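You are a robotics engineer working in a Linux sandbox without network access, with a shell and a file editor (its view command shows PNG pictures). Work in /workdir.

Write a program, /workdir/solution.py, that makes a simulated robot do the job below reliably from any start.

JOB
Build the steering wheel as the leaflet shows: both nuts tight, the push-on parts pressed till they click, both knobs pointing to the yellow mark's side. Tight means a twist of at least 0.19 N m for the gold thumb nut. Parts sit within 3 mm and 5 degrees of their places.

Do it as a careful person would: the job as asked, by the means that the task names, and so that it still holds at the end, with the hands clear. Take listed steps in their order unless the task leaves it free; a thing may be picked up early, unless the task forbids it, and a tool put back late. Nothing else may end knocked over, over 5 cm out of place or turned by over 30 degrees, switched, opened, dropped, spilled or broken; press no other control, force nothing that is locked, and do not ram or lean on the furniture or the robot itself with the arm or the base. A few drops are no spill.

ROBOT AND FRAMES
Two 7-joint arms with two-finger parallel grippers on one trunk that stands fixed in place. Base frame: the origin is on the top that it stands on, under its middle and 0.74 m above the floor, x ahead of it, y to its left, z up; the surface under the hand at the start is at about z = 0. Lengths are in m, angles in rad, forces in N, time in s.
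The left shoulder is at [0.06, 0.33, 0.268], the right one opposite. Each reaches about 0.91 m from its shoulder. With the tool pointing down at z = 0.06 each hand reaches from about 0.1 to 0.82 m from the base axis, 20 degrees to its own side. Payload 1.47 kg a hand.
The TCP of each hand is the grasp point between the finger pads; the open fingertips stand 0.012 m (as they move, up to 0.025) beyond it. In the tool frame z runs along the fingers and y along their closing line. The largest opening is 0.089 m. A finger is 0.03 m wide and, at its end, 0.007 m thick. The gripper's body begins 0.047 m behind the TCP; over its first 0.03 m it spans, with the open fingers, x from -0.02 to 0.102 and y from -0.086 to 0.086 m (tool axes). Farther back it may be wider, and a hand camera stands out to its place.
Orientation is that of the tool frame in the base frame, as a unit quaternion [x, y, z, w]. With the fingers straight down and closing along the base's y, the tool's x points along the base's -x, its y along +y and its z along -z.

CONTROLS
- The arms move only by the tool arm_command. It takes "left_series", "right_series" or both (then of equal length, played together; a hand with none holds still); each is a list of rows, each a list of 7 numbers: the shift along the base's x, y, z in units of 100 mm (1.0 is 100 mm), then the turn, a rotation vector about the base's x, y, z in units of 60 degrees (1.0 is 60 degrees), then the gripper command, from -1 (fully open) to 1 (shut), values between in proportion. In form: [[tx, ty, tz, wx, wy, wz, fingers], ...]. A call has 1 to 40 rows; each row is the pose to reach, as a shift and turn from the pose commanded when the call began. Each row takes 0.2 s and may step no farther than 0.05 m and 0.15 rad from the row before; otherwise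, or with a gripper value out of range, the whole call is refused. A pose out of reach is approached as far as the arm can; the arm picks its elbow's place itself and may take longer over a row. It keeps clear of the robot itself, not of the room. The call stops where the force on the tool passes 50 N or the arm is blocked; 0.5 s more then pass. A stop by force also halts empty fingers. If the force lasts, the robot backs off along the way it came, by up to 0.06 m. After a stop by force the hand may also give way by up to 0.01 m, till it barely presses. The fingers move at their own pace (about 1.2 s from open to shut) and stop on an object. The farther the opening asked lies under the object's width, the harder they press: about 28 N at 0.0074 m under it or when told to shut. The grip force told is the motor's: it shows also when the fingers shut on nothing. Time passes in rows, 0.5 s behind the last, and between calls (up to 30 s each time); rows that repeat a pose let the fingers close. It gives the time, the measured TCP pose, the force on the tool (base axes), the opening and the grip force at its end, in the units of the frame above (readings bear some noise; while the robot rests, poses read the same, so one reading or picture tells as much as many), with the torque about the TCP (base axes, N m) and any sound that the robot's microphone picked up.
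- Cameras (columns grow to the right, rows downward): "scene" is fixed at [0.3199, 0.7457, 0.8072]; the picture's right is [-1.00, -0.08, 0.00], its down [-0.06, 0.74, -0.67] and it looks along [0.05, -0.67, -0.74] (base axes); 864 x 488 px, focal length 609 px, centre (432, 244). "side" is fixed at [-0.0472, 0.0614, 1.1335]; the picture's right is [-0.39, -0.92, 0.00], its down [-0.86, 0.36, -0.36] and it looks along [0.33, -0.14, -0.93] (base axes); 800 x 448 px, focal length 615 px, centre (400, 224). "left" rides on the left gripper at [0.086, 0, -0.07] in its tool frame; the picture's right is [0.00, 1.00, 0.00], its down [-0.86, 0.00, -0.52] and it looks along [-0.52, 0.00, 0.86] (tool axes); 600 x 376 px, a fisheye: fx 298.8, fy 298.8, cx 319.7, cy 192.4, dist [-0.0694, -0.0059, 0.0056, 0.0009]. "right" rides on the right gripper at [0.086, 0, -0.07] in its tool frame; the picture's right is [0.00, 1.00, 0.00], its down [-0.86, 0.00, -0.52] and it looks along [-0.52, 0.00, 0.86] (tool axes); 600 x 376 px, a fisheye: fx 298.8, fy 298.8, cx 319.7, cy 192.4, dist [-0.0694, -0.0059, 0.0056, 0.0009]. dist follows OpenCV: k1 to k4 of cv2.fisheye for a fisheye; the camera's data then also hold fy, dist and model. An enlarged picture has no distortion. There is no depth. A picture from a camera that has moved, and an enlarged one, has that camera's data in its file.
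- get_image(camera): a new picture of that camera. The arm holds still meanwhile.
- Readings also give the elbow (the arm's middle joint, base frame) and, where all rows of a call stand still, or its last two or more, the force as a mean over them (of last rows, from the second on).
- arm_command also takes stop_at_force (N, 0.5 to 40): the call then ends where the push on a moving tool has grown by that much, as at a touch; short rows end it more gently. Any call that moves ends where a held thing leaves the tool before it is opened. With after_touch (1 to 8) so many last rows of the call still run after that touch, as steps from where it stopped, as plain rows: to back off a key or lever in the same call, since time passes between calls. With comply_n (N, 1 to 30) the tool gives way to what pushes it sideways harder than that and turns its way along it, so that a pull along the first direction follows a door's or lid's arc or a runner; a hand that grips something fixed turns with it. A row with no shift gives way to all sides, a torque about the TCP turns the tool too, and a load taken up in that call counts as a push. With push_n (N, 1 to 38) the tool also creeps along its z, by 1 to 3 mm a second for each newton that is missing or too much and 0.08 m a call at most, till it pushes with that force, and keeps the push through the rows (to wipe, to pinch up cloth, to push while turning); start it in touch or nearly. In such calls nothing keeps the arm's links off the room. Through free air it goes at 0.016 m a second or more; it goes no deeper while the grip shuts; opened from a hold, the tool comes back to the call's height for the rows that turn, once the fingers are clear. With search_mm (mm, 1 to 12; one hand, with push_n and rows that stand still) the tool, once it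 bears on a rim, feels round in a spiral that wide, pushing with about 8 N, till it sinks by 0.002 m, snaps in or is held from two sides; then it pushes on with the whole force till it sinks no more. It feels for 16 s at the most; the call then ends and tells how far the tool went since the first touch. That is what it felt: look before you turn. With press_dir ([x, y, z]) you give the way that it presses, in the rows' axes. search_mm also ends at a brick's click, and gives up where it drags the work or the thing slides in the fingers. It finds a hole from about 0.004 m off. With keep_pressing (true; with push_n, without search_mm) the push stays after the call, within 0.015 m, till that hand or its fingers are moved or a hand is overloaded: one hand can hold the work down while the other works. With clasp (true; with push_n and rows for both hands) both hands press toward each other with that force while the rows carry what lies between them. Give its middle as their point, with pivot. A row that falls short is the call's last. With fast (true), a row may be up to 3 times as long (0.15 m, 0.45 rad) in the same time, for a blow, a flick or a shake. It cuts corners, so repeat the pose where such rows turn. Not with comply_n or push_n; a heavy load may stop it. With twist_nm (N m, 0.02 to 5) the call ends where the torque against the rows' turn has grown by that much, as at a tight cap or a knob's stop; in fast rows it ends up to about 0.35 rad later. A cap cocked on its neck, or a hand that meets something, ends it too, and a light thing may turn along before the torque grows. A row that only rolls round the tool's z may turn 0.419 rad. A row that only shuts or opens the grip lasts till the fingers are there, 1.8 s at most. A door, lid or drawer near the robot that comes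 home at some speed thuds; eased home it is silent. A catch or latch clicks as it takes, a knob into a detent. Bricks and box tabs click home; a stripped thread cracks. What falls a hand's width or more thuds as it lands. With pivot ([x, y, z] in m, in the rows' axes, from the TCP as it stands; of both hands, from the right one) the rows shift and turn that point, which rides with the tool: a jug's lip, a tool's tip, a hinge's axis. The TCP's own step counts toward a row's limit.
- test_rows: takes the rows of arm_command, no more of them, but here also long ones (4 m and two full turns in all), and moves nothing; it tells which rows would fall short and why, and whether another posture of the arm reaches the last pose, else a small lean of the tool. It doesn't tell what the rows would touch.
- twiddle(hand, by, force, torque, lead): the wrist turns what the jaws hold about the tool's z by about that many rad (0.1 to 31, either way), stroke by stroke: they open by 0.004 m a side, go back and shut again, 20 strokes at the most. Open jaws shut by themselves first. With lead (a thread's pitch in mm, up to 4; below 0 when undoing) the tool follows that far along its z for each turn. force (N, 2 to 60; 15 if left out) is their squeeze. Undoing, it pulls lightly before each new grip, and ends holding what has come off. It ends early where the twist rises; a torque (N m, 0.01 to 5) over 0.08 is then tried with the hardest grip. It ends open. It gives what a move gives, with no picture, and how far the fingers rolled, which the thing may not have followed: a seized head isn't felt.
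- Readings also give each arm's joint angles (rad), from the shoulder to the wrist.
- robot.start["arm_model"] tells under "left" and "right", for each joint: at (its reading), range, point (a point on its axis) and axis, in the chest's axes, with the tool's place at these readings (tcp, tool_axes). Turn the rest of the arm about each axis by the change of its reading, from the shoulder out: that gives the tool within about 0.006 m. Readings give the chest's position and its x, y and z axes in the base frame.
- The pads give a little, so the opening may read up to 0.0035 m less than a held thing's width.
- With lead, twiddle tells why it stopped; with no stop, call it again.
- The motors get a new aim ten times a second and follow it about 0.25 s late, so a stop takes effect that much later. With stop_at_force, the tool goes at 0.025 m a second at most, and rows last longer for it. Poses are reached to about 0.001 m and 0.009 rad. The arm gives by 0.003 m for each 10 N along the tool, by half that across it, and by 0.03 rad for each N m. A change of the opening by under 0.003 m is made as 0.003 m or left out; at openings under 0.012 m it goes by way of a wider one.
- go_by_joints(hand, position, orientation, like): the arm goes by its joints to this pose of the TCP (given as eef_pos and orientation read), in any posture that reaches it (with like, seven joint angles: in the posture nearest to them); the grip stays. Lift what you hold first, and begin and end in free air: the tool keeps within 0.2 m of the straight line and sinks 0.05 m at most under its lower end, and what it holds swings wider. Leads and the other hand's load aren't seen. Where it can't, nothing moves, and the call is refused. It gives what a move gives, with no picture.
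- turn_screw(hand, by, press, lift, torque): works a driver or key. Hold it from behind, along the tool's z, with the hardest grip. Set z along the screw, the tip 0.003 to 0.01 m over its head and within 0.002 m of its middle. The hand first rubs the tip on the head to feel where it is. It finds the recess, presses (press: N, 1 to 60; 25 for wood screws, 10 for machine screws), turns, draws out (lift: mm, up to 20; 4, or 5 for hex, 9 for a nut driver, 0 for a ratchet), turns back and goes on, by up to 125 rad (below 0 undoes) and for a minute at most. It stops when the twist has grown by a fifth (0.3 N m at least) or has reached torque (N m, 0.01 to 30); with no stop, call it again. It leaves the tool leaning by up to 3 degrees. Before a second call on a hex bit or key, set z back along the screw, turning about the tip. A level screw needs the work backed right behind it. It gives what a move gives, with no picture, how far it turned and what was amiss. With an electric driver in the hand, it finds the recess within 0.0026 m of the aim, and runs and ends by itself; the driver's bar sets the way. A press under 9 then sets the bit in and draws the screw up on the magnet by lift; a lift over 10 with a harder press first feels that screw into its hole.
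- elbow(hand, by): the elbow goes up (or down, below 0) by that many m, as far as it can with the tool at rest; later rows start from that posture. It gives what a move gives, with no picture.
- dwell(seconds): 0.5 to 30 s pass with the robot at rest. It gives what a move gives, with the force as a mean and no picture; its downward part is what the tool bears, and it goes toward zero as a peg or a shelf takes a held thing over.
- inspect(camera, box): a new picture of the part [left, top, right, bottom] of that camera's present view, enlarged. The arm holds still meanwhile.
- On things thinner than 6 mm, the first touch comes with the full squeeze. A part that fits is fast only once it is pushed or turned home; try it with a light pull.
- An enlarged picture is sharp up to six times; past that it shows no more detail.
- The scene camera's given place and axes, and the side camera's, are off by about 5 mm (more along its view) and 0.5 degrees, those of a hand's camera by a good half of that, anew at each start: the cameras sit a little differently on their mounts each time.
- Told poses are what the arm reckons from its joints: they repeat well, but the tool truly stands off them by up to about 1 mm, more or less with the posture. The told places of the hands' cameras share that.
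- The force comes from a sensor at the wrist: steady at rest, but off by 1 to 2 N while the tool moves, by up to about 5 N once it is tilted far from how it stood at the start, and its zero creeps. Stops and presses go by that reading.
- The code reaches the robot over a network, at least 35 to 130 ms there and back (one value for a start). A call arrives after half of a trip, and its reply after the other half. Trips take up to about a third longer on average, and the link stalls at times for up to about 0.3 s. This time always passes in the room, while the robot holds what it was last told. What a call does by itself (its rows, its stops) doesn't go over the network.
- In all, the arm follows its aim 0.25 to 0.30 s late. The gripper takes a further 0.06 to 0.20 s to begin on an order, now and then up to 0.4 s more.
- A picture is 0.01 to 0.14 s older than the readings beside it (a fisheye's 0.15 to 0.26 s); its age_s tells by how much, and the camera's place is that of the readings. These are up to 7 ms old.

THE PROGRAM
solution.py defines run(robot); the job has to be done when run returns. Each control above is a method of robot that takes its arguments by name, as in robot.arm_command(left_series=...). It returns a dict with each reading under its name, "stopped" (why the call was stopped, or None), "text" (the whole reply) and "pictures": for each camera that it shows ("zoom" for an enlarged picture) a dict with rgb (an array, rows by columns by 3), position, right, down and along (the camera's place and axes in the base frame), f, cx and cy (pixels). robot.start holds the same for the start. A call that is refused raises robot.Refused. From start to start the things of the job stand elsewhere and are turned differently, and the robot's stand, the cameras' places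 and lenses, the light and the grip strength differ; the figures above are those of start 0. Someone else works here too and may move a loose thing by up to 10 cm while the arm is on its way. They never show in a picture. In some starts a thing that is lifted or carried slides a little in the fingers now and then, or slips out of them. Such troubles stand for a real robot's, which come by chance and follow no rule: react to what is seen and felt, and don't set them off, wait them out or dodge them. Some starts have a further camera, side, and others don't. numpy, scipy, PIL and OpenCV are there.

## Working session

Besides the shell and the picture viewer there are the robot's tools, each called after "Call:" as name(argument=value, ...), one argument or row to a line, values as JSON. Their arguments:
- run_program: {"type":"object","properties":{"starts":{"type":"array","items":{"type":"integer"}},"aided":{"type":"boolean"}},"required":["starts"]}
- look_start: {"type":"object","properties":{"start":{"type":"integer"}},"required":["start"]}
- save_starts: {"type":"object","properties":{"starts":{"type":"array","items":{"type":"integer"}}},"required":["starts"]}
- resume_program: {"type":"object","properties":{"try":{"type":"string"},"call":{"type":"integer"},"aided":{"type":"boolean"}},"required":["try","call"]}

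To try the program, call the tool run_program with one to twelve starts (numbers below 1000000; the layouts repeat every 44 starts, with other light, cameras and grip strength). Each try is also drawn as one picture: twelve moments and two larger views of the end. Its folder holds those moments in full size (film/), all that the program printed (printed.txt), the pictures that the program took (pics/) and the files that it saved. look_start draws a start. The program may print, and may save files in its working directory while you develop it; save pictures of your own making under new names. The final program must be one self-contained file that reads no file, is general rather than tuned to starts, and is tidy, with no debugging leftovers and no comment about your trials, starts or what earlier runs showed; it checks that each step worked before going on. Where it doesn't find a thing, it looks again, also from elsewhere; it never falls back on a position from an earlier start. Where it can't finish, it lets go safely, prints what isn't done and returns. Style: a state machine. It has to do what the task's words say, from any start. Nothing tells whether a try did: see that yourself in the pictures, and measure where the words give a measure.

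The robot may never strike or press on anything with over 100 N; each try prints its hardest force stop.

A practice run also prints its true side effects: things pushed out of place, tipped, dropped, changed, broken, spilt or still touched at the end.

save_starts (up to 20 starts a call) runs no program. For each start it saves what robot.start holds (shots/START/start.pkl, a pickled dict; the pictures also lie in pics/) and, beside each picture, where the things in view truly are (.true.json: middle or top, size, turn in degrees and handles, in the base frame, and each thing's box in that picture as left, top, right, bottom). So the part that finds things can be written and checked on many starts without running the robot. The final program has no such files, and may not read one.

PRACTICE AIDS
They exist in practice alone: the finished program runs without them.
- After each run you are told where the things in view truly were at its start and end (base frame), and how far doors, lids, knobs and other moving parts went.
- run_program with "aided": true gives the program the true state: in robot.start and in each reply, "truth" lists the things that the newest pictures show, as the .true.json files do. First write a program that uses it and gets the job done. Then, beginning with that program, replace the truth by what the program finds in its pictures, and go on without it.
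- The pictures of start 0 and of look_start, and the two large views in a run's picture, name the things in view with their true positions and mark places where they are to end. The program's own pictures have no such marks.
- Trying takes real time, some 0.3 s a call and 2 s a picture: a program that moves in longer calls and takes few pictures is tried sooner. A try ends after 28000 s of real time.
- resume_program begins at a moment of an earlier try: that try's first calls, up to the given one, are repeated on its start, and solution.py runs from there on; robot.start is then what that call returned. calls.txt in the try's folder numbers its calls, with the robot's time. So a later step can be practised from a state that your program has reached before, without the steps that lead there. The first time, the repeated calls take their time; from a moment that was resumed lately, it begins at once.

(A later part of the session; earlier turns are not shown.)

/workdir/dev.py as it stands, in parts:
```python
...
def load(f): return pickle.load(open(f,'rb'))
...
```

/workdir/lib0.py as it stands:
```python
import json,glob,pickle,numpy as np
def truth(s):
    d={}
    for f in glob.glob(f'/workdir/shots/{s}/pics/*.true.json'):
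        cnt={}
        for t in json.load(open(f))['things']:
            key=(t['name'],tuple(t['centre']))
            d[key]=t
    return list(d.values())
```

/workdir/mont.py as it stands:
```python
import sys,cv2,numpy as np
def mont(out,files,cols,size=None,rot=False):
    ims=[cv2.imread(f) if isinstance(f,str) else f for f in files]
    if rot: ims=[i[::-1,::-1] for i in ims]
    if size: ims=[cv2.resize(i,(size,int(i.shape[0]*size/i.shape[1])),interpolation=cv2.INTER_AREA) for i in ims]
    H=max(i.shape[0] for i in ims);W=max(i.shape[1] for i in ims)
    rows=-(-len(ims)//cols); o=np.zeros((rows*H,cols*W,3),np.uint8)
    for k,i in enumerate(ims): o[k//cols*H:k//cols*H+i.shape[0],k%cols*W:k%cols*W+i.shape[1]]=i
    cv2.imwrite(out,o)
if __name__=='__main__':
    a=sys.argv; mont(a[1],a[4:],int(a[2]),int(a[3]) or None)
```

View /workdir/start0/pics/000_scene.png

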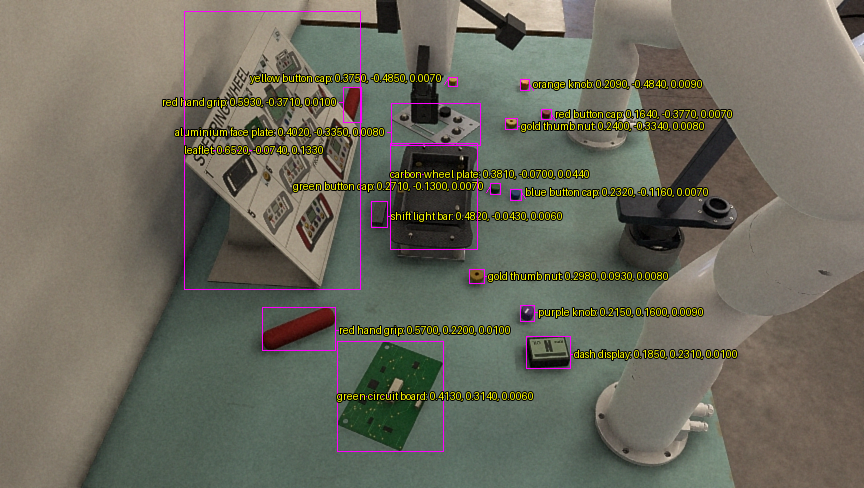

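```bash
cd /workdir; grep reach runs/021_start0/log.txt | cut -c1-260 | head -40; python3 -c "
from dev import *
st=load('shots/0/start.pkl'); print(st.keys()); print(st['arm_model']['right']); print(st['text'][:1500])"; cat solution.py | head -120
```

```text
reach -80 0.094 180 0 m -1.32 right hand would fall short: row 1 (row 1: the arm would meet the robot's body; short by 0.178 m and 0.279 rad; no clear posture reaches the last pose from here; it does with the tool turned by [0.297
reach -80 0.094 180 -10 m -0.71 right hand would fall short: row 1 (row 1: the arm would meet the robot's body; short by 0.107 m and 0.175 rad; no clear posture reaches the last pose from here; it does with the tool turned by [0.157
reach -80 0.094 180 -20 m -1.16 right hand would fall short: row 1 (row 1: the arm would meet the robot's body; short by 0.102 m and 0.192 rad; another posture of the arm reaches the last pose)
reach -80 0.094 180 -30 m 0.10 right hand would fall short: row 1 (row 1: the arm would meet the robot's body; short by 0.098 m and 0.209 rad; another posture of the arm reaches the last pose)
reach -80 0.094 0 0 m -1.32 right hand would fall short: row 1 (row 1: the arm would meet the robot's body; short by 0.247 m and 1.344 rad; no clear posture reaches the last pose from here)
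reach -80 0.094 0 15 m -1.01 right hand would fall short: row 1 (row 1: the arm would meet the robot's body; short by 0.225 m and 1.222 rad; no clear posture reaches the last pose from here; it does with the tool turned by [0.506
reach -80 0.094 0 30 m -0.05 right hand would fall short: row 1 (row 1: the arm would meet the robot's body; short by 0.172 m and 0.96 rad; no clear posture reaches the last pose from here; it does with the tool turned by [0.122,
reach -80 0.094 0 45 m -0.07 right hand would fall short: row 1 (row 1: joint 7 at its end (1 is at the shoulder); short by 0.013 m and 0.07 rad; another posture of the arm reaches the last pose)
reach -80 0.094 0 60 m -0.08 every row is in reach
reach -80 0.094 90 0 m -1.32 right hand would fall short: row 1 (row 1: the arm would meet the robot's body; short by 0.156 m and 0.332 rad; no clear posture reaches the last pose from here)
reach -80 0.11 180 0 m -1.27 right hand would fall short: row 1 (row 1: the arm would meet the robot's body; short by 0.143 m and 0.244 rad; no clear posture reaches the last pose from here; it does with the tool turned by [0.157
reach -80 0.11 180 -10 m -0.91 right hand would fall short: row 1 (row 1: joint 2, 4 at its end (1 is at the shoulder); short by 0.072 m and 0.122 rad; another posture of the arm reaches the last pose)
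reach -80 0.11 180 -20 m -1.23 every row is in reach
reach -80 0.11 180 -30 m 0.16 every row is in reach
reach -80 0.11 0 0 m -1.27 right hand would fall short: row 1 (row 1: the arm would meet the robot's body; short by 0.245 m and 1.326 rad; no clear posture reaches the last pose from here)
reach -80 0.11 0 15 m -1.11 right hand would fall short: row 1 (row 1: the arm would meet the robot's body; short by 0.221 m and 1.204 rad; no clear posture reaches the last pose from here; it does with the tool turned by [0.244
reach -80 0.11 0 30 m -0.05 right hand would fall short: row 1 (row 1: the arm would meet the robot's body; short by 0.115 m and 0.628 rad; another posture of the arm reaches the last pose)
reach -80 0.11 0 45 m -0.07 every row is in reach
reach -80 0.11 0 60 m -0.07 every row is in reach
reach -80 0.11 90 0 m -0.43 right hand would fall short: row 1 (row 1: the arm would meet the robot's body; short by 0.149 m and 0.314 rad; no clear posture reaches the last pose from here; it does with the tool turned by [0.524
reach -80 0.13 180 0 m -2.56 right hand would fall short: row 1 (row 1: joint 2, 4 at its end (1 is at the shoulder); short by 0.113 m and 0.192 rad; another posture of the arm reaches the last pose)
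reach -80 0.13 180 -10 m -1.06 every row is in reach
reach -80 0.13 180 -20 m -1.30 every row is in reach
reach -80 0.13 180 -30 m 0.22 every row is in reach
reach -80 0.13 0 0 m -2.59 right hand would fall short: row 1 (row 1: the arm would meet the robot's body; short by 0.241 m and 1.292 rad; no clear posture reaches the last pose from here; it does with the tool turned by [0.506
reach -80 0.13 0 15 m -1.20 right hand would fall short: row 1 (row 1: the arm would meet the robot's body; short by 0.194 m and 1.047 rad; no clear posture reaches the last pose from here; it does with the tool turned by [0.122
reach -80 0.13 0 30 m -0.05 every row is in reach
reach -80 0.13 0 45 m -0.06 every row is in reach
reach -80 0.13 0 60 m -0.07 every row is in reach
reach -80 0.13 90 0 m -2.55 right hand would fall short: row 1 (row 1: the arm would meet the robot's body; short by 0.13 m and 0.262 rad; no clear posture reaches the last pose from here; it does with the tool turned by [0.157,
reach -80 0.16 180 0 m -0.77 right hand would fall short: row 1 (row 1: joint 2, 4 at its end (1 is at the shoulder); short by 0.084 m and 0.122 rad; another posture of the arm reaches the last pose)
reach -80 0.16 180 -10 m -1.21 every row is in reach
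reach -80 0.16 180 -20 m -1.39 every row is in reach
reach -80 0.16 180 -30 m 0.33 every row is in reach
reach -80 0.16 0 0 m -1.82 right hand would fall short: row 1 (row 1: the arm would meet the robot's body; short by 0.208 m and 1.1 rad; no clear posture reaches the last pose from here; it does with the tool turned by [0.244, 
reach -80 0.16 0 15 m -1.31 right hand would fall short: row 1 (row 1: the arm would meet the robot's body; short by 0.094 m and 0.506 rad; another posture of the arm reaches the last pose)
reach -80 0.16 0 30 m -0.04 every row is in reach
reach -80 0.16 0 45 m -0.06 every row is in reach
reach -80 0.16 0 60 m -0.07 every row is in reach
reach -80 0.16 90 0 m -0.77 right hand would fall short: row 1 (row 1: joint 2, 4 at its end (1 is at the shoulder); short by 0.084 m and 0.175 rad; another posture of the arm reaches the last pose)
dict_keys(['stopped', 'text', 'clock', 'left_eef_pos', 'left_orientation', 'left_force', 'left_moment', 'left_finger_gap', 'left_gripper_force', 'left_joint angles', 'left_elbow', 'right_eef_pos', 'right_orientation', 'right_force', 'right_moment', 'right_finger_gap', 'right_gripper_force', 'right_joint angles', 'right_elbow', 'chest position', 'chest axes', 'pictures', 'arm_model'])
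{'at': [1.30568, -0.72152, -0.77545, 2.25514, -0.48799, 1.46171, -2.41205], 'range': [[-3.05433, 3.05433], [-2.02458, 2.05949], [-3.05433, 3.05433], [-0.05236, 3.15905], [-3.05433, 3.05433], [-1.65806, 3.10669], [-3.05433, 3.05433]], 'point': [[0.06, -0.33, 0.0], [0.06, -0.33, 0.0], [0.0093, -0.5168, 0.22], [0.0521, -0.4992, 0.2448], [0.3358, -0.2945, 0.2756], [0.3358, -0.2945, 0.2756], [0.3927, -0.2442, 0.1786]], 'axis': [[0.0, 0.0, 1.0], [-0.9651, 0.262, 0.0], [-0.1731, -0.6375, 0.7508], [-0.5515, 0.6943, 0.4624], [0.7417, 0.6618, -0.1091], [-0.6661, 0.7459, -0.0042], [0.0026, -0.0033, -1.0]], 'slides': [False, False, False, False, False, False, False], 'tcp': [0.3931, -0.2447, 0.0288], 'tool_axes': [[-1.0, 0.0006, -0.0026], [0.0006, 1.0, -0.0033], [0.0026, -0.0033, -1.0]]}
clock: 0.0
left_eef_pos: [0.3774, 0.1049, 0.3748]
left_orientation: [0.0, 1.0, 0.0, 0.0]
left_force: [0.0, 0.0, 0.0]
left_moment: [0.0, 0.0, 0.0]
left_finger_gap: 0.0888
left_gripper_force: 0.0
left_joint angles: [0.859, -0.295, -0.199, 1.915, -0.058, 1.517, -2.47]
left_elbow: [0.044, 0.364, 0.563]
right_eef_pos: [0.3929, -0.2448, 0.2969]
right_orientation: [0.001, 1.0, -0.002, 0.001]
right_force: [0.0, 0.0, 0.0]
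right_moment: [0.0, 0.0, 0.0]
right_finger_gap: 0.0888
right_gripper_force: 0.0
right_joint angles: [1.306, -0.721, -0.775, 2.255, -0.489, 1.463, -2.412]
right_elbow: [0.052, -0.4991, 0.513]
chest position: [-0.0001, 0.0, 0.268]
chest axes: [[1.0, -0.0004, 0.0], [0.0004, 1.0, 0.0], [0.0, 0.0, 1.0]]
import numpy as np, cv2, time, pickle
from scipy.spatial.transform import Rotation as Rot
np.set_printoptions(suppress=True,linewidth=200)
DOWN=np.diag([-1.,1,-1])
def Rz(a): return Rot.from_rotvec([0,0,a]).as_matrix()
def down(yaw=0,pitch=0): return Rz(yaw)@Rot.from_rotvec([0,pitch,0]).as_matrix()@DOWN
def project(p,X):
    X=np.atleast_2d(np.array(X,float))-p['position']
    c=np.stack([X@p['right'],X@p['down'],X@p['along']],1)
    if p.get('model')=='fisheye':
        r=np.hypot(c[:,0],c[:,1]); th=np.arctan2(r,c[:,2]); k=p['dist']
        d=th*(1+k[0]*th**2+k[1]*th**4+k[2]*th**6+k[3]*th**8)/np.maximum(r,1e-9)
        return np.stack([p['cx']+p['f']*d*c[:,0],p['cy']+p['fy']*d*c[:,1]],1)
    return np.stack([p['cx']+p['f']*c[:,0]/c[:,2],p['cy']+p['f']*c[:,1]/c[:,2]],1)
CAMR=np.array([[0,1,0],[-0.855,0,-0.5185],[-0.5185,0,0.855]]); CAMP=np.array([0.086,0,-0.07])
class B:
    def __init__(s,robot):
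        s.r=robot; s.last=robot.start; s.g={h:1-2*robot.start[h+'_finger_gap']/0.0888 for h in('left','right')}
        for h in s.g:
            s.g[h]=float(np.clip(s.g[h],-1,1))
            if robot.start[h+'_gripper_force']>3: s.g[h]=1
        s.cmd={h:(s.pos(h),s.R(h)) for h in s.g}
        s.log=open('log.txt','w')
    def p(s,*a): print(*a,file=s.log,flush=True)
    def pos(s,h): return np.array(s.last[h+'_eef_pos'])
    def R(s,h): return Rot.from_quat(s.last[h+'_orientation']).as_matrix()
    def sync(s,h): s.cmd[h]=(s.pos(h),s.R(h))
    def say(s,h,tag=''):
        l=s.last
        s.p(tag,'t=%.1f'%l['clock'],h[0],l[h+'_eef_pos'],np.round(Rot.from_matrix(s.R(h)@DOWN.T).as_rotvec(degrees=True),1),'e',np.round((s.pos(h)-s.cmd[h][0])*1e3,1),'F',l[h+'_force'],'M',l[h+'_moment'],'gap',l[h+'_finger_gap'],l[h+'_gripper_force'],'q7',l[h+'_joint angles'][6],*[x for x in l['text'].split('\n') if not x.startswith(('left_','right_','clock','chest','left joints','right joints'))])
    def move(s,h,p=None,R=None,g=None,step=0.045,hold=0,quiet=False,tag='move',n=None,**kw):
        p0,R0=s.cmd[h]
        p=p0 if p is None else np.array(p,float); R=R0 if R is None else R
        if g is not None: s.g[h]=g
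        w=Rot.from_matrix(R@R0.T).as_rotvec(); d=p-p0
        n=n or int(max(1,np.ceil(np.linalg.norm(d)/step),np.ceil(np.linalg.norm(w)/0.14)))
        rows=[[*(d*10*k/n),*(w/(np.pi/3)*k/n),s.g[h]] for k in range(1,n+1)]
        rows+=[rows[-1]]*hold
        s.last=s.r.arm_command(**{h+'_series':[[float(x) for x in r] for r in rows]},**kw)
        s.cmd[h]=(p,R)
        if not quiet or s.last['stopped']: s.say(h,tag)
        if s.last['stopped'] or np.linalg.norm(s.pos(h)-p)>0.008 or 'push_n' in kw: s.sync(h)
        return s.last
    def rel(s,h,d,**kw): return s.move(h,s.cmd[h][0]+np.array(d),**kw)
    def grip(s,h,gap,**kw):
        return s.move(h,g=float(np.clip(1-2*gap/0.0888,-1,1)),tag='grip',**kw)
    def save(s,name,p,h=None):
        p=dict(p); p['state']={k:v for k,v in s.last.items() if k not in('pictures','text')}; p['hand']=h
        cv2.imwrite(name+'.png',p['rgb'][...,::-1]); pickle.dump(p,open(name+'.pkl','wb'))
    def pic(s,c,name):
        r=s.r.get_image(camera=c); p=r['pictures'][c]; s.save(name,p,c); return p
    def zoom(s,c,box,name):
        r=s.r.inspect(camera=c,box=[int(b) for b in box]); p=r['pictures']['zoom']; s.save(name,p,c); return p
    def cam(s,h):
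        if h in('scene','side'): return s.r.start['pictures'][h]
        R=s.R(h); A=CAMR@R.T
        return dict(position=s.pos(h)+R@CAMP,right=A[0],down=A[1],along=A[2],f=298.8,fy=298.8,cx=319.7,cy=192.4,dist=[-0.0694,-0.0059,0.0056,0.0009],model='fisheye')
    def zat(s,h,X,half,name):
        u,v=project(s.cam(h),X)[0]; W,H=(600,376) if h in s.g else s.cam(h)['rgb'].shape[1::-1]
        u=np.clip(u,half,W-half); v=np.clip(v,half,H-half)
        return s.zoom(h,[u-half,v-half,u+half,v+half],name)
    def aim(s,h,X,dist,yaw,pitch,**kw):
        R=down(yaw,pitch); a=np.array([-0.35,0,0.937])
        return s.move(h,np.array(X)-R@a*dist-R@CAMP,R,hold=2,**kw)
    def truth(s,name=''):
        for t in s.last['truth']:
            if name in t['name']: s.p('   truth',t['name'],t['centre'],t['yaw'],t['tilt'],t['foot_top_z'])
    def T(s,name,k=0):
        for t in s.last.get('truth',[]): s.tr.setdefault(t['name'],[]); 
        L=[t for t in s.last['truth'] if name in t['name']]
        return L[k]
    tr={}
    def yaw(s,h):
        y=s.cmd[h][1][:,1]; return np.degrees(np.arctan2(-y[0],y[1]))
    def go(s,h,p,yaw=None,**kw):
        y0=s.yaw(h); yaw=y0 if yaw is None else yaw; p0,R0=s.cmd[h]; p=np.array(p,float)
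        d=(yaw-y0+180)%360-180
        if abs(d)>20:
            for d in(d,d-np.sign(d)*360):
                rows=[[*((p-p0)*10*k/8),*(Rot.from_matrix(down(np.radians(y0+d*k/8))@R0.T).as_rotvec()/(np.pi/3)),s.g[h]] for k in range(1,9)]
                t=s.r.test_rows(**{h+'_series':[[float(x) for x in r] for r in rows]})['text']
                if 'every row' in t: break
                s.p('test',d,t[:300])
        n=int(max(1,np.ceil(abs(d)/150)))
        for k in range(1,n+1): r=s.move(h,p0+(p-p0)*k/n,down(np.radians(y0+d*k/n)),**kw)
        return r
    def touch(s,h,dz,f=3,step=0.002,**kw): return s.rel(h,[0,0,-dz],step=step,stop_at_force=f,tag='touch',**kw)
    def push(s,h,f,n=5,**kw): return s.move(h,n=n,push_n=f,tag='push%g'%f,**kw)
    def see(s,h,X,half,name):
        s.move(h,n=2,quiet=True); return s.zat(h,X,half,name)
W0=np.array([0.3793,-0.0701,0]); WR=Rz(np.radians(-90))
def W(x,y,z): return W0+WR@np.array([x,y,z])*1e-3
def L(c,yaw,x,y,z): return np.array([c[0],c[1],0])+Rz(np.radians(yaw))@np.array([x,y,z])*1e-3

def find(b,name,near=None):
    Ls=[t for t in b.last['truth'] if name in t['name']]
    if near is not None: Ls.sort(key=lambda t:np.linalg.norm(np.array(t['centre'][:2])-near[:2]))
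    return Ls[0]
def tip(yaw,pitch,P,reach=0.0215):
    R=down(np.radians(yaw),np.radians(pitch)); return np.array(P)-R[:,2]*reach,R
def fetch(b,h,name,loc,z,open_,yawf,near=None):
    """aided pick with retry; z = fingertip height"""
    reach={0.03:0.0243,0.04:0.0245,0.07:0.0215,0.045:0.0243}[open_]
    for k in range(3):
        b.pic('side','_'); b.move(h,n=1,quiet=True)
        t=find(b,name,near); c=t['centre']; y=t['yaw']; yaw=yawf(y); b.grip(h,open_,quiet=True)
        b.go(h,L(c,y,*loc,115),yaw,quiet=True); b.go(h,L(c,y,*loc,z+reach*1e3+15),yaw,quiet=True); b.touch(h,0.015,step=0.004); b.grip(h,0)
        b.rel(h,[0,0,0.03],step=0.015,quiet=True)
        if b.last[h+'_finger_gap']>0.008: return yaw-y,z+reach*1e3
def Tm(R=np.eye(3),p=(0,0,0)):
    M=np.eye(4); M[:3,:3]=R; M[:3,3]=p; return M
class Kin:
    def __init__(s,start,h):
        m=start['arm_model'][h]; C=np.array(start['chest axes']).T; o=np.array(start['chest position'])
        s.at=np.array(m['at']); s.ax=np.array(m['axis'])@C.T; s.ax/=np.linalg.norm(s.ax,axis=1)[:,None]; s.pt=np.array(m['point'])@C.T+o; s.rng=np.array(m['range'])
        s.tool=Tm(Rot.from_quat(start[h+'_orientation']).as_matrix(),start[h+'_eef_pos'])
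    def fk(s,q):
        Rs=Rot.from_rotvec(s.ax*(q-s.at)[:,None]).as_matrix(); M=np.eye(4); A=[];P=[]
        for R,a,p in zip(Rs,s.ax,s.pt):
            A.append(M[:3,:3]@a); P.append(M[:3,:3]@p+M[:3,3]); M=M@Tm(R,p-R@p)
```

```bash
cd /workdir; ls -t *.py | head -40; ls runs; ls runs/021_start24; sed -n 120,260p solution.py
```

```text
t_draw.py
t_plan.py
t_table.py
t_leads.py
c_z.py
c_parts2.py
c_fing.py
c_parts.py
c_wheel.py
dev.py
m_col.py
m_grip.py
solution.py
kin.py
base.py
m_small.py
ba.py
m_wheel.py
m_face.py
rect.py
leaf.py
mont.py
lib0.py
003_start0
004_start0
005_start0
006_start0
007_start0
008_start0
009_start0
010_start0
011_start0
012_start0
013_start0
014_start0
015_start0
016_start0
017_start0
018_start0
019_start0
019_start10
019_start19
019_start21
019_start23
019_start25
019_start28
019_start3
019_start31
019_start32
019_start7
019_start9
020_start0
021_start0
021_start24
021_start26
021_start33
_.pkl
_.png
calls.txt
fac44a.pkl
fac44a.png
fac44d.pkl
fac44d.png
film
film.png
log.txt
nut105a.pkl
nut105a.png
nut105b.pkl
nut105b.png
nut105c0.pkl
nut105c0.png
nut105c1.pkl
nut105c1.png
nut105d.pkl
nut105d.png
pics
printed.txt
pur268a.pkl
pur268a.png
pur268b.pkl
pur268b.png
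pur268d.pkl
pur268d.png
solution.py
yel73a.pkl
yel73a.png
yel73b.pkl
yel73b.png
yel73d.pkl
yel73d.png
            A.append(M[:3,:3]@a); P.append(M[:3,:3]@p+M[:3,3]); M=M@Tm(R,p-R@p)
        return M@s.tool,np.array(A),np.array(P)
    def ik(s,p,R,sw=0):
        w=p-R[:,2]*0.25-s.pt[0]; az=np.arctan2(w[1],w[0]); yaw=np.arctan2(-R[0,1],R[1,1])
        q=np.array([-az,0,sw,1.8,0,1.3,(yaw-az)%(2*np.pi)-np.pi]); free=[0,1,3,4,5,6]
        for _ in range(40):
            M,A,P=s.fk(q); e=np.r_[p-M[:3,3],0.3*Rot.from_matrix(R@M[:3,:3].T).as_rotvec()]
            if np.linalg.norm(e)<1e-4: break
            J=np.c_[np.cross(A,M[:3,3]-P),0.3*A][free].T; d=np.linalg.solve(J.T@J+1e-4*np.eye(6),J.T@e); q[free]+=d*min(1,0.4/abs(d).max())
        q[6]=(q[6]+np.pi)%(2*np.pi)-np.pi
        return q,np.linalg.norm(e)<1e-3,np.minimum(q-s.rng[:,0],s.rng[:,1]-q).min()
def gj(b,h,p,R,sw=0,tag='gj'):
    q,ok,m=b.K[h].ik(np.array(p,float),R,sw); t=b.last['clock']; q0=b.last[h+'_joint angles']
    try: b.last=b.r.go_by_joints(hand=h,position=[float(x) for x in p],orientation=[float(x) for x in Rot.from_matrix(R).as_quat()],like=[float(x) for x in np.clip(q,*b.K[h].rng.T)])
    except b.r.Refused as e: b.p(tag,'refused',np.round(p,3),ok,np.round(q,2),e); return False
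    b.cmd[h]=(np.array(p,float),R); b.say(h,tag); b.p('   dt %.1f dq %.2f'%(b.last['clock']-t,abs(np.array(q0)-b.last[h+'_joint angles']).max()),np.round(q,2),b.last[h+'_joint angles']); return True
def azi(h,p): return np.degrees(np.arctan2(p[1]-(0.33 if h=='left' else -0.33),p[0]-0.06))
def carry(b,h,p,yaw,step=0.03):
    p0=b.cmd[h][0]; y0=b.yaw(h); a0=azi(h,p0); a1=azi(h,p)
    r0=np.degrees(b.last[h+'_joint angles'][6])+180; r0=r0+((y0-a0)-r0+180)%360-180; d=(yaw-a1)%360-r0+a1-a0
    n=int(max(1,np.ceil(abs(d)/150)))
    for k in range(1,n+1):
        r=b.move(h,p0+(np.array(p)-p0)*k/n,down(np.radians(y0+d*k/n)),step=step,tag='carry'); b.p('   elbow',r[h+'_elbow'],r[h+'_joint angles'])
        if r['stopped']: return False
    return True
SP=dict(board=((0,4),3,0.03,0,(0,4),80),display=((0,0),12.5,0.07,90,(0,12),66),face=((0,-33),3.5,0.04,0,(0,-33),80),nut=((0,0),8,0.04,0,None,80),knob=((0,0),6,0.04,0,None,82),cap=((0,0),4,0.04,90,None,82),grip=((0,0),4,0.045,90,None,60))
def assemble(b,h,name,kind,tgt=None,near=None):
    loc,z,op,rel,t0,zb=SP[kind]; tgt=tgt or t0; zz=z+(21.5 if op>0.06 else 24.4); b.p('=====',name)
    for k in range(3):
        t=b.things[name][0] if k==0 else find(b,name,near)
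        if k==0 and near is not None: t=min(b.things[name],key=lambda t:np.linalg.norm(np.array(t['centre'][:2])-near))
        for j in range(2):
            c=t['centre']; y=t['yaw']
            if t['tilt']>5: return False
            P=L(c,y,*loc,0); W1=W(*tgt,0); opts=[]
            for f in(0,180):
                for y1 in(range(0,360,30) if kind in('nut','cap') else [y+rel+f]):
                    r0=(y1-azi(h,P))%360; r1=(-90+rel+f-azi(h,W1))%360
                    if 25<r0<335 and 25<r1<335: opts.append((abs(r1-r0)+abs(r1-180)*(2 if kind=='nut' else .1),y1,-90+rel+f))
            _,y1,y2=min(opts); b.grip(h,op,quiet=True)
            gj(b,h,P+[0,0,0.17],down(np.radians(y1))); b.move(h,P+[0,0,0.1],quiet=True); b.zat(h,P,150,'_'); b.move(h,n=1,quiet=True)
            t2=find(b,name,P)
            if np.linalg.norm(np.array(t2['centre'])-c)<0.002: break
            t=t2
        b.move(h,P+[0,0,(zz+12)*1e-3],quiet=True); b.touch(h,0.012,step=0.004); b.grip(h,0)
        via=W1+(P-W1)/np.linalg.norm(P-W1)*min(0.2,np.linalg.norm(P-W1))
        ok=not b.rel(h,[0,0,0.03],step=0.015,quiet=True)['stopped'] and b.last[h+'_finger_gap']>0.008
        if np.linalg.norm(P-W1)>0.25 and kind not in('board','face'): ok=ok and carry(b,h,via+[0,0,b.cmd[h][0][2]],y2)
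        ok=ok and not b.move(h,b.cmd[h][0]*[1,1,0]+[0,0,(zz+95)*1e-3],step=0.03,quiet=True)['stopped'] and carry(b,h,W1+[0,0,(zz+95)*1e-3],y2)
        if ok: break
        b.move(h,b.pos(h)*[1,1,0]+[0,0,.2]); b.pic('scene','_'); b.move(h,n=1,quiet=True); b.truth(name)
    else: return False
    b.move(h,W(*tgt,zz+zb),step=0.02); n=name[:3]+str(int(b.last['clock'])); half=188 if kind in('board','face','grip') else 110
    def tr(): t=find(b,name,W1); b.p('   truth',t['centre'],t['yaw'],t['tilt'],t['foot_top_z'])
    b.see(h,b.pos(h)-[0,0,.03],half,n+'a'); tr(); b.touch(h,0.016); tr(); b.push(h,5 if kind in('board','face','nut') else 8,n=2,search_mm=3); tr()
    if kind=='nut':
        b.see(h,b.pos(h)-[0,0,.03],half,n+'b')
        for k in range(3):
            b.last=b.r.twiddle(hand=h,by=31,force=15,torque=0.25,lead=1.0); b.say(h,'twiddle'); b.sync(h); b.g[h]=1-2*b.last[h+'_finger_gap']/0.0888; b.see(h,b.pos(h)-[0,0,.03],half,n+'c%d'%k); tr()
            if b.last[h+'_eef_pos'][2]<(68.9+zz)*1e-3: break
    elif kind not in('board','face'):
        for f in(15,22,30,38):
            r=b.push(h,f,n=3); tr()
            if 'heard' in r['text']: break
        b.see(h,b.pos(h)-[0,0,.03],half,n+'b')
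    b.grip(h,min(op,b.last[h+'_finger_gap']+0.009)); b.rel(h,[0,0,0.06]); b.sync(h); b.see(h,W1+[0,0,.07],150,n+'d'); tr(); b.move(h,b.pos(h)*[1,1,0]+[0,0,.2],quiet=True)
    return True
def park(b,h):
    s=1 if h=='left' else -1; gj(b,h,[0.32,0.33*s,0.36],down(np.radians(-60*s)),tag='park')
def run(robot):
    b=B(robot); b.K={h:Kin(robot.start,h) for h in b.g}; b.things={}
    park(b,'left'); park(b,'right')
    seen={}
    for c in robot.start['pictures']:
        b.pic(c,'_'); b.move('left',n=1,quiet=True)
        for t in b.last['truth']+robot.start['truth']: seen[t['name'],tuple(t['centre'])]=t
    for n in('board','display','face','nut','orange','purple','green button','yellow','grip','wheel'): b.things[n]=[t for t in seen.values() if n in t['name']]
    W0[:2]=np.array(b.things['wheel'][0]['centre'][:2])-[0.0017,0]; bc=b.things['board'][0]['centre']
    if abs(bc[0]-0.413)<.002:
        gj(b,'left',[0.36,0.14,0.16],down(np.radians(180))); gj(b,'right',[0.36,-0.18,0.17],down(np.radians(90),np.radians(-50)))
        for yaw in(180,90):
            b.move('left',None,down(np.radians(yaw)))
            for gap in(0,0.02,0.04,0.065,0.0888) if yaw==180 else(0.0888,0.02):
                b.grip('left',gap); b.see('right',b.pos('left')+[0,0,0.07],150,f'g{yaw}_{int(gap*1e3)}'); 
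            b.see('right',b.pos('left')+[0,0,0.17],188,f'w{yaw}')
        park(b,'left'); park(b,'right'); h='right'; b.grip(h,0.03); res=[]
        p0,R0=b.cmd[h]
        for az in(-80,0,60):
          for d in(0.094,0.11,0.13,0.16,0.19,0.22):
            for rel,leans in((180,(0,-10,-20,-30)),(0,(0,15,30,45,60)),(90,(0,))):
              for lean in leans:
                P=np.array([0.06+d*np.cos(np.radians(az)),-0.33+d*np.sin(np.radians(az)),0.002+0.015*abs(np.sin(np.radians(lean)))]); p,R=tip(az+rel+(8 if rel==0 else 0),lean,P,0.0243)
                t=robot.test_rows(right_series=[[float(x) for x in(*((p-p0)*10),*(Rot.from_matrix(R@R0.T).as_rotvec()/(np.pi/3)),b.g[h])]])['text']
                q,ok,m=b.K[h].ik(p,R); b.p('reach',az,d,rel,lean,'m %.2f'%m,t[:200].replace('\n',' '))
        return
    if abs(bc[0]-0.17)<.01:
        for a in(('face','face'),('nut','nut',(66,-40),np.array([.25,-.09])),('orange','knob',(35,-33)),('green button','cap',(58,36))): assemble(b,'right',*a)
        park(b,'right'); assemble(b,'left','grip','grip',(-117.5,0),np.array([.41,.14]))
    elif abs(bc[0]-0.42)<.005:
        for a in(('board','board'),('display','display'),('grip','grip',(-117.5,0),np.array([.44,.51]))): assemble(b,'left',*a)
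        park(b,'left'); assemble(b,'right','face','face')
    else:
        assemble(b,'right','face','face'); assemble(b,'right','yellow','cap',(58,0)); assemble(b,'right','nut','nut',(-66,-40),np.array([.23,.07])); park(b,'right'); assemble(b,'left','purple','knob',(35,-33))
```

```bash
cd /workdir; df -h . | tail -1; du -sh runs; ls runs/021_start24/pics | head -12; ls runs/021_start24/pics | wc -l; cat runs/021_start24/pics/$(ls runs/021_start24/pics | grep json | tail -1); head -12 runs/021_start24/calls.txt | cut -c1-200; cut -c1-330 runs/021_start24/log.txt | sed -n 1,200p | grep -v "^   elbow\|^   dt" | sed -n 8,45p
```

```text
/dev/vda        252G  2.5G   79G   4% /
859M	runs
000_left.json
000_left.png
000_right.json
000_right.png
000_scene.json
000_scene.png
000_side.json
000_side.png
005_scene.json
005_scene.png
007_right.json
007_right.png
54
{"position": [0.347, -0.0939, 0.2224], "right": [-1.0, -0.0095, -0.0013], "down": [-0.0087, 0.8536, 0.5209], "along": [-0.0038, 0.5208, -0.8537], "f": 458.7, "cx": 309.5, "cy": 319.1, "age_s": 0.204}1 6.1 s go_by_joints
2 11.9 s go_by_joints
3 12.0 s get_image
4 12.9 s arm_command
5 12.9 s get_image
6 13.8 s arm_command
7 13.9 s get_image
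8 14.7 s arm_command
9 14.8 s get_image
10 15.9 s arm_command
11 17.5 s arm_command
12 20.6 s go_by_joints
   truth aluminium face plate [0.253, -0.18, 0.008] 10.0 0 [0.0, 0.016]
gj t=32.5 r [0.2589, -0.2126, 0.1698] [   0.3   -0.  -169.9] e [ 0.2 -0.1 -0.2] F [0.0, -0.2, 0.0] M [0.03, 0.0, 0.0] gap 0.04 0.1 q7 0.36
touch t=36.7 r [0.2586, -0.2123, 0.0279] [  -0.2   -0.  -169.9] e [-0.1  0.2  0. ] F [0.2, -0.2, -0.1] M [0.03, 0.03, 0.01] gap 0.04 0.0 q7 0.351
grip t=38.1 r [0.2586, -0.2124, 0.0279] [  -0.2   -0.  -169.9] e [-0.1  0.1  0. ] F [0.0, -0.4, 0.4] M [-0.03, 0.07, 0.03] gap 0.026 28.1 q7 0.351
carry t=43.5 r [0.3474, 0.0301, 0.1225] [ 0.   0.  90.2] e [ 0.1  0.1 -0.4] F [0.1, 0.0, -1.3] M [0.0, 0.05, 0.0] gap 0.026 27.8 q7 2.532
move t=44.4 r [0.3469, 0.0296, 0.1079] [ 0.   0.  90.2] e [-0.4 -0.4 -0. ] F [-0.1, -0.1, -1.4] M [0.01, 0.03, 0.0] gap 0.026 28.5 q7 2.548
   truth [0.381, 0.031, 0.088] -90.0 0 [0.08, 0.096]
touch t=47.1 r [0.3479, 0.0303, 0.1028] [ 0.   0.  90.3] e [ 0.6  0.3 10.9] F [-0.2, -0.2, 0.2] M [0.0, 0.06, 0.02] gap 0.026 27.9 q7 2.555 stopped in row 5 (right hand): the force on the tool changed by as much as was asked; the commanded pose now lies on the row's line, as far along as the tool got
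   truth [0.382, 0.031, 0.083] -90.0 0 [0.075, 0.091]
push5 t=52.5 r [0.3445, 0.0301, 0.0938] [-0.3  0.1 90.2] e [-3.4 -0.2 -9. ] F [0.1, -0.3, 0.7] M [-0.07, 0.09, 0.0] gap 0.026 27.7 q7 2.58 the right tool went since the first touch: [-0.0035, 0.0, -0.009] stopped in row 2 (right hand): it sank and bears again, or is held from two sides; the commanded pose is now the measured one
   truth [0.378, 0.031, 0.074] -90.0 0 [0.066, 0.082]
grip t=53.5 r [0.3445, 0.0301, 0.0936] [-0.3  0.1 90.2] e [ 0.   0.  -0.2] F [0.1, 0.0, 0.0] M [0.01, 0.01, 0.0] gap 0.0352 0.0 q7 2.58
move t=54.5 r [0.3439, 0.03, 0.1537] [-0.3  0.1 90.2] e [-0.6 -0.1 -0.1] F [0.0, -0.1, 0.0] M [0.02, 0.01, 0.01] gap 0.0352 0.0 q7 2.508
   truth [0.378, 0.031, 0.074] -90.0 0 [0.066, 0.082]
===== yellow
gj t=60.3 r [0.299, -0.3733, 0.1701] [  0.1  -0.3 119.7] e [ 0.  -0.3  0.1] F [0.0, -0.1, 0.2] M [0.01, 0.01, 0.0] gap 0.04 0.0 q7 0.866
touch t=64.5 r [0.2992, -0.3726, 0.0281] [  0.1  -0.1 119.7] e [ 0.2  0.4 -0.3] F [0.0, 0.0, 0.5] M [0.0, 0.01, 0.01] gap 0.04 0.0 q7 0.866
grip t=66.2 r [0.2992, -0.3726, 0.0281] [  0.1   0.  120. ] e [ 0.2  0.4 -0.3] F [0.1, 0.1, 0.2] M [-0.01, 0.03, 0.01] gap 0.0188 28.0 q7 0.86
carry t=69.4 r [0.3342, -0.222, 0.0584] [  -0.4   -0.  -179.9] e [-0.2  0.7  0. ] F [0.1, -0.2, -0.1] M [0.03, 0.02, 0.01] gap 0.0188 27.9 q7 0.332
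carry t=72.6 r [0.3798, -0.0276, 0.1232] [   0.2   -0.  -180. ] e [-0.5  0.4 -0.2] F [0.1, -0.1, 0.2] M [0.03, 0.01, 0.01] gap 0.0188 27.9 q7 0.778
move t=73.4 r [0.3799, -0.0282, 0.1107] [   0.2   -0.  -180. ] e [-0.4 -0.2  0.3] F [-0.1, 0.1, 0.1] M [-0.02, -0.01, 0.01] gap 0.0188 28.0 q7 0.787
   truth [0.381, -0.028, 0.089] 87.0 0 [0.083, 0.096]
touch t=76.1 r [0.38, -0.0283, 0.1051] [   0.2   -0.  -180. ] e [-0.3 -0.3 10.7] F [0.1, 0.1, 0.6] M [0.0, 0.0, 0.0] gap 0.0188 27.8 q7 0.792 stopped in row 5 (right hand): the force on the tool changed by as much as was asked; the commanded pose now lies on the row's line, as far along as the tool got
   truth [0.381, -0.028, 0.084] 87.0 0 [0.077, 0.09]
push8 t=81.6 r [0.3753, -0.0268, 0.0989] [   0.5   -0.7 -179.8] e [-4.7  1.5 -6.2] F [0.3, -0.6, 0.9] M [0.0, 0.02, 0.0] gap 0.0188 28.2 q7 0.819 the right tool went since the first touch: [-0.0052, 0.0013, -0.0061] stopped in row 2 (right hand): it sank and bears again, or is held from two sides; the commanded pose is now the m
   truth [0.376, -0.027, 0.078] 87.0 0 [0.071, 0.084]
push15 t=82.8 r [0.3759, -0.0262, 0.0987] [   0.5   -0.5 -179.8] e [ 0.6  0.6 -0.2] F [-5.1, -5.3, 17.3] M [-0.1, 0.16, 0.0] gap 0.0188 27.5 q7 0.819
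   truth [0.377, -0.027, 0.078] 87.0 0 [0.071, 0.084]
push22 t=84.0 r [0.3761, -0.0262, 0.0983] [   0.7   -0.7 -179.8] e [ 0.2  0.  -0.4] F [-7.1, -7.4, 23.0] M [-0.16, 0.18, 0.01] gap 0.0188 28.1 q7 0.822
   truth [0.377, -0.027, 0.078] 87.0 0 [0.071, 0.084]
push30 t=85.2 r [0.3774, -0.0259, 0.0955] [   0.9   -0.9 -179.9] e [ 1.3  0.3 -2.8] F [-6.9, -8.9, 26.7] M [-0.28, 0.15, 0.01] gap 0.0188 27.5 q7 0.829
   truth [0.378, -0.026, 0.078] 87.0 0 [0.071, 0.084]
push38 t=86.3 r [0.3782, -0.026, 0.0958] [   1.3   -0.9 -179.9] e [ 0.8 -0.1  0.3] F [-0.2, -0.5, 1.2] M [-0.03, 0.01, 0.0] gap 0.0188 27.4 q7 0.831 stops so far: 1, the hardest at 50 N stopped in row 3 (right hand): the force on the tool passed its limit at 50 N (the readings are from after the stop); the commanded pose is now 
   truth [0.378, -0.026, 0.078] 87.0 0 [0.071, 0.084]
grip t=88.5 r [0.3781, -0.026, 0.0957] [   1.3   -0.9 -179.9] e [-0.1  0.  -0.1] F [-0.4, 0.0, 0.0] M [0.0, -0.06, 0.01] gap 0.028 0.1 q7 0.831 stops so far: 1, the hardest at 50 N
move t=89.5 r [0.378, -0.0261, 0.1553] [   1.3   -0.7 -179.9] e [-0.2 -0.1 -0.5] F [0.0, 0.3, -0.4] M [-0.05, 0.0, 0.01] gap 0.028 0.1 q7 0.778 stops so far: 1, the hardest at 50 N
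   truth [0.378, -0.026, 0.078] 87.0 0 [0.071, 0.084]
===== nut
```

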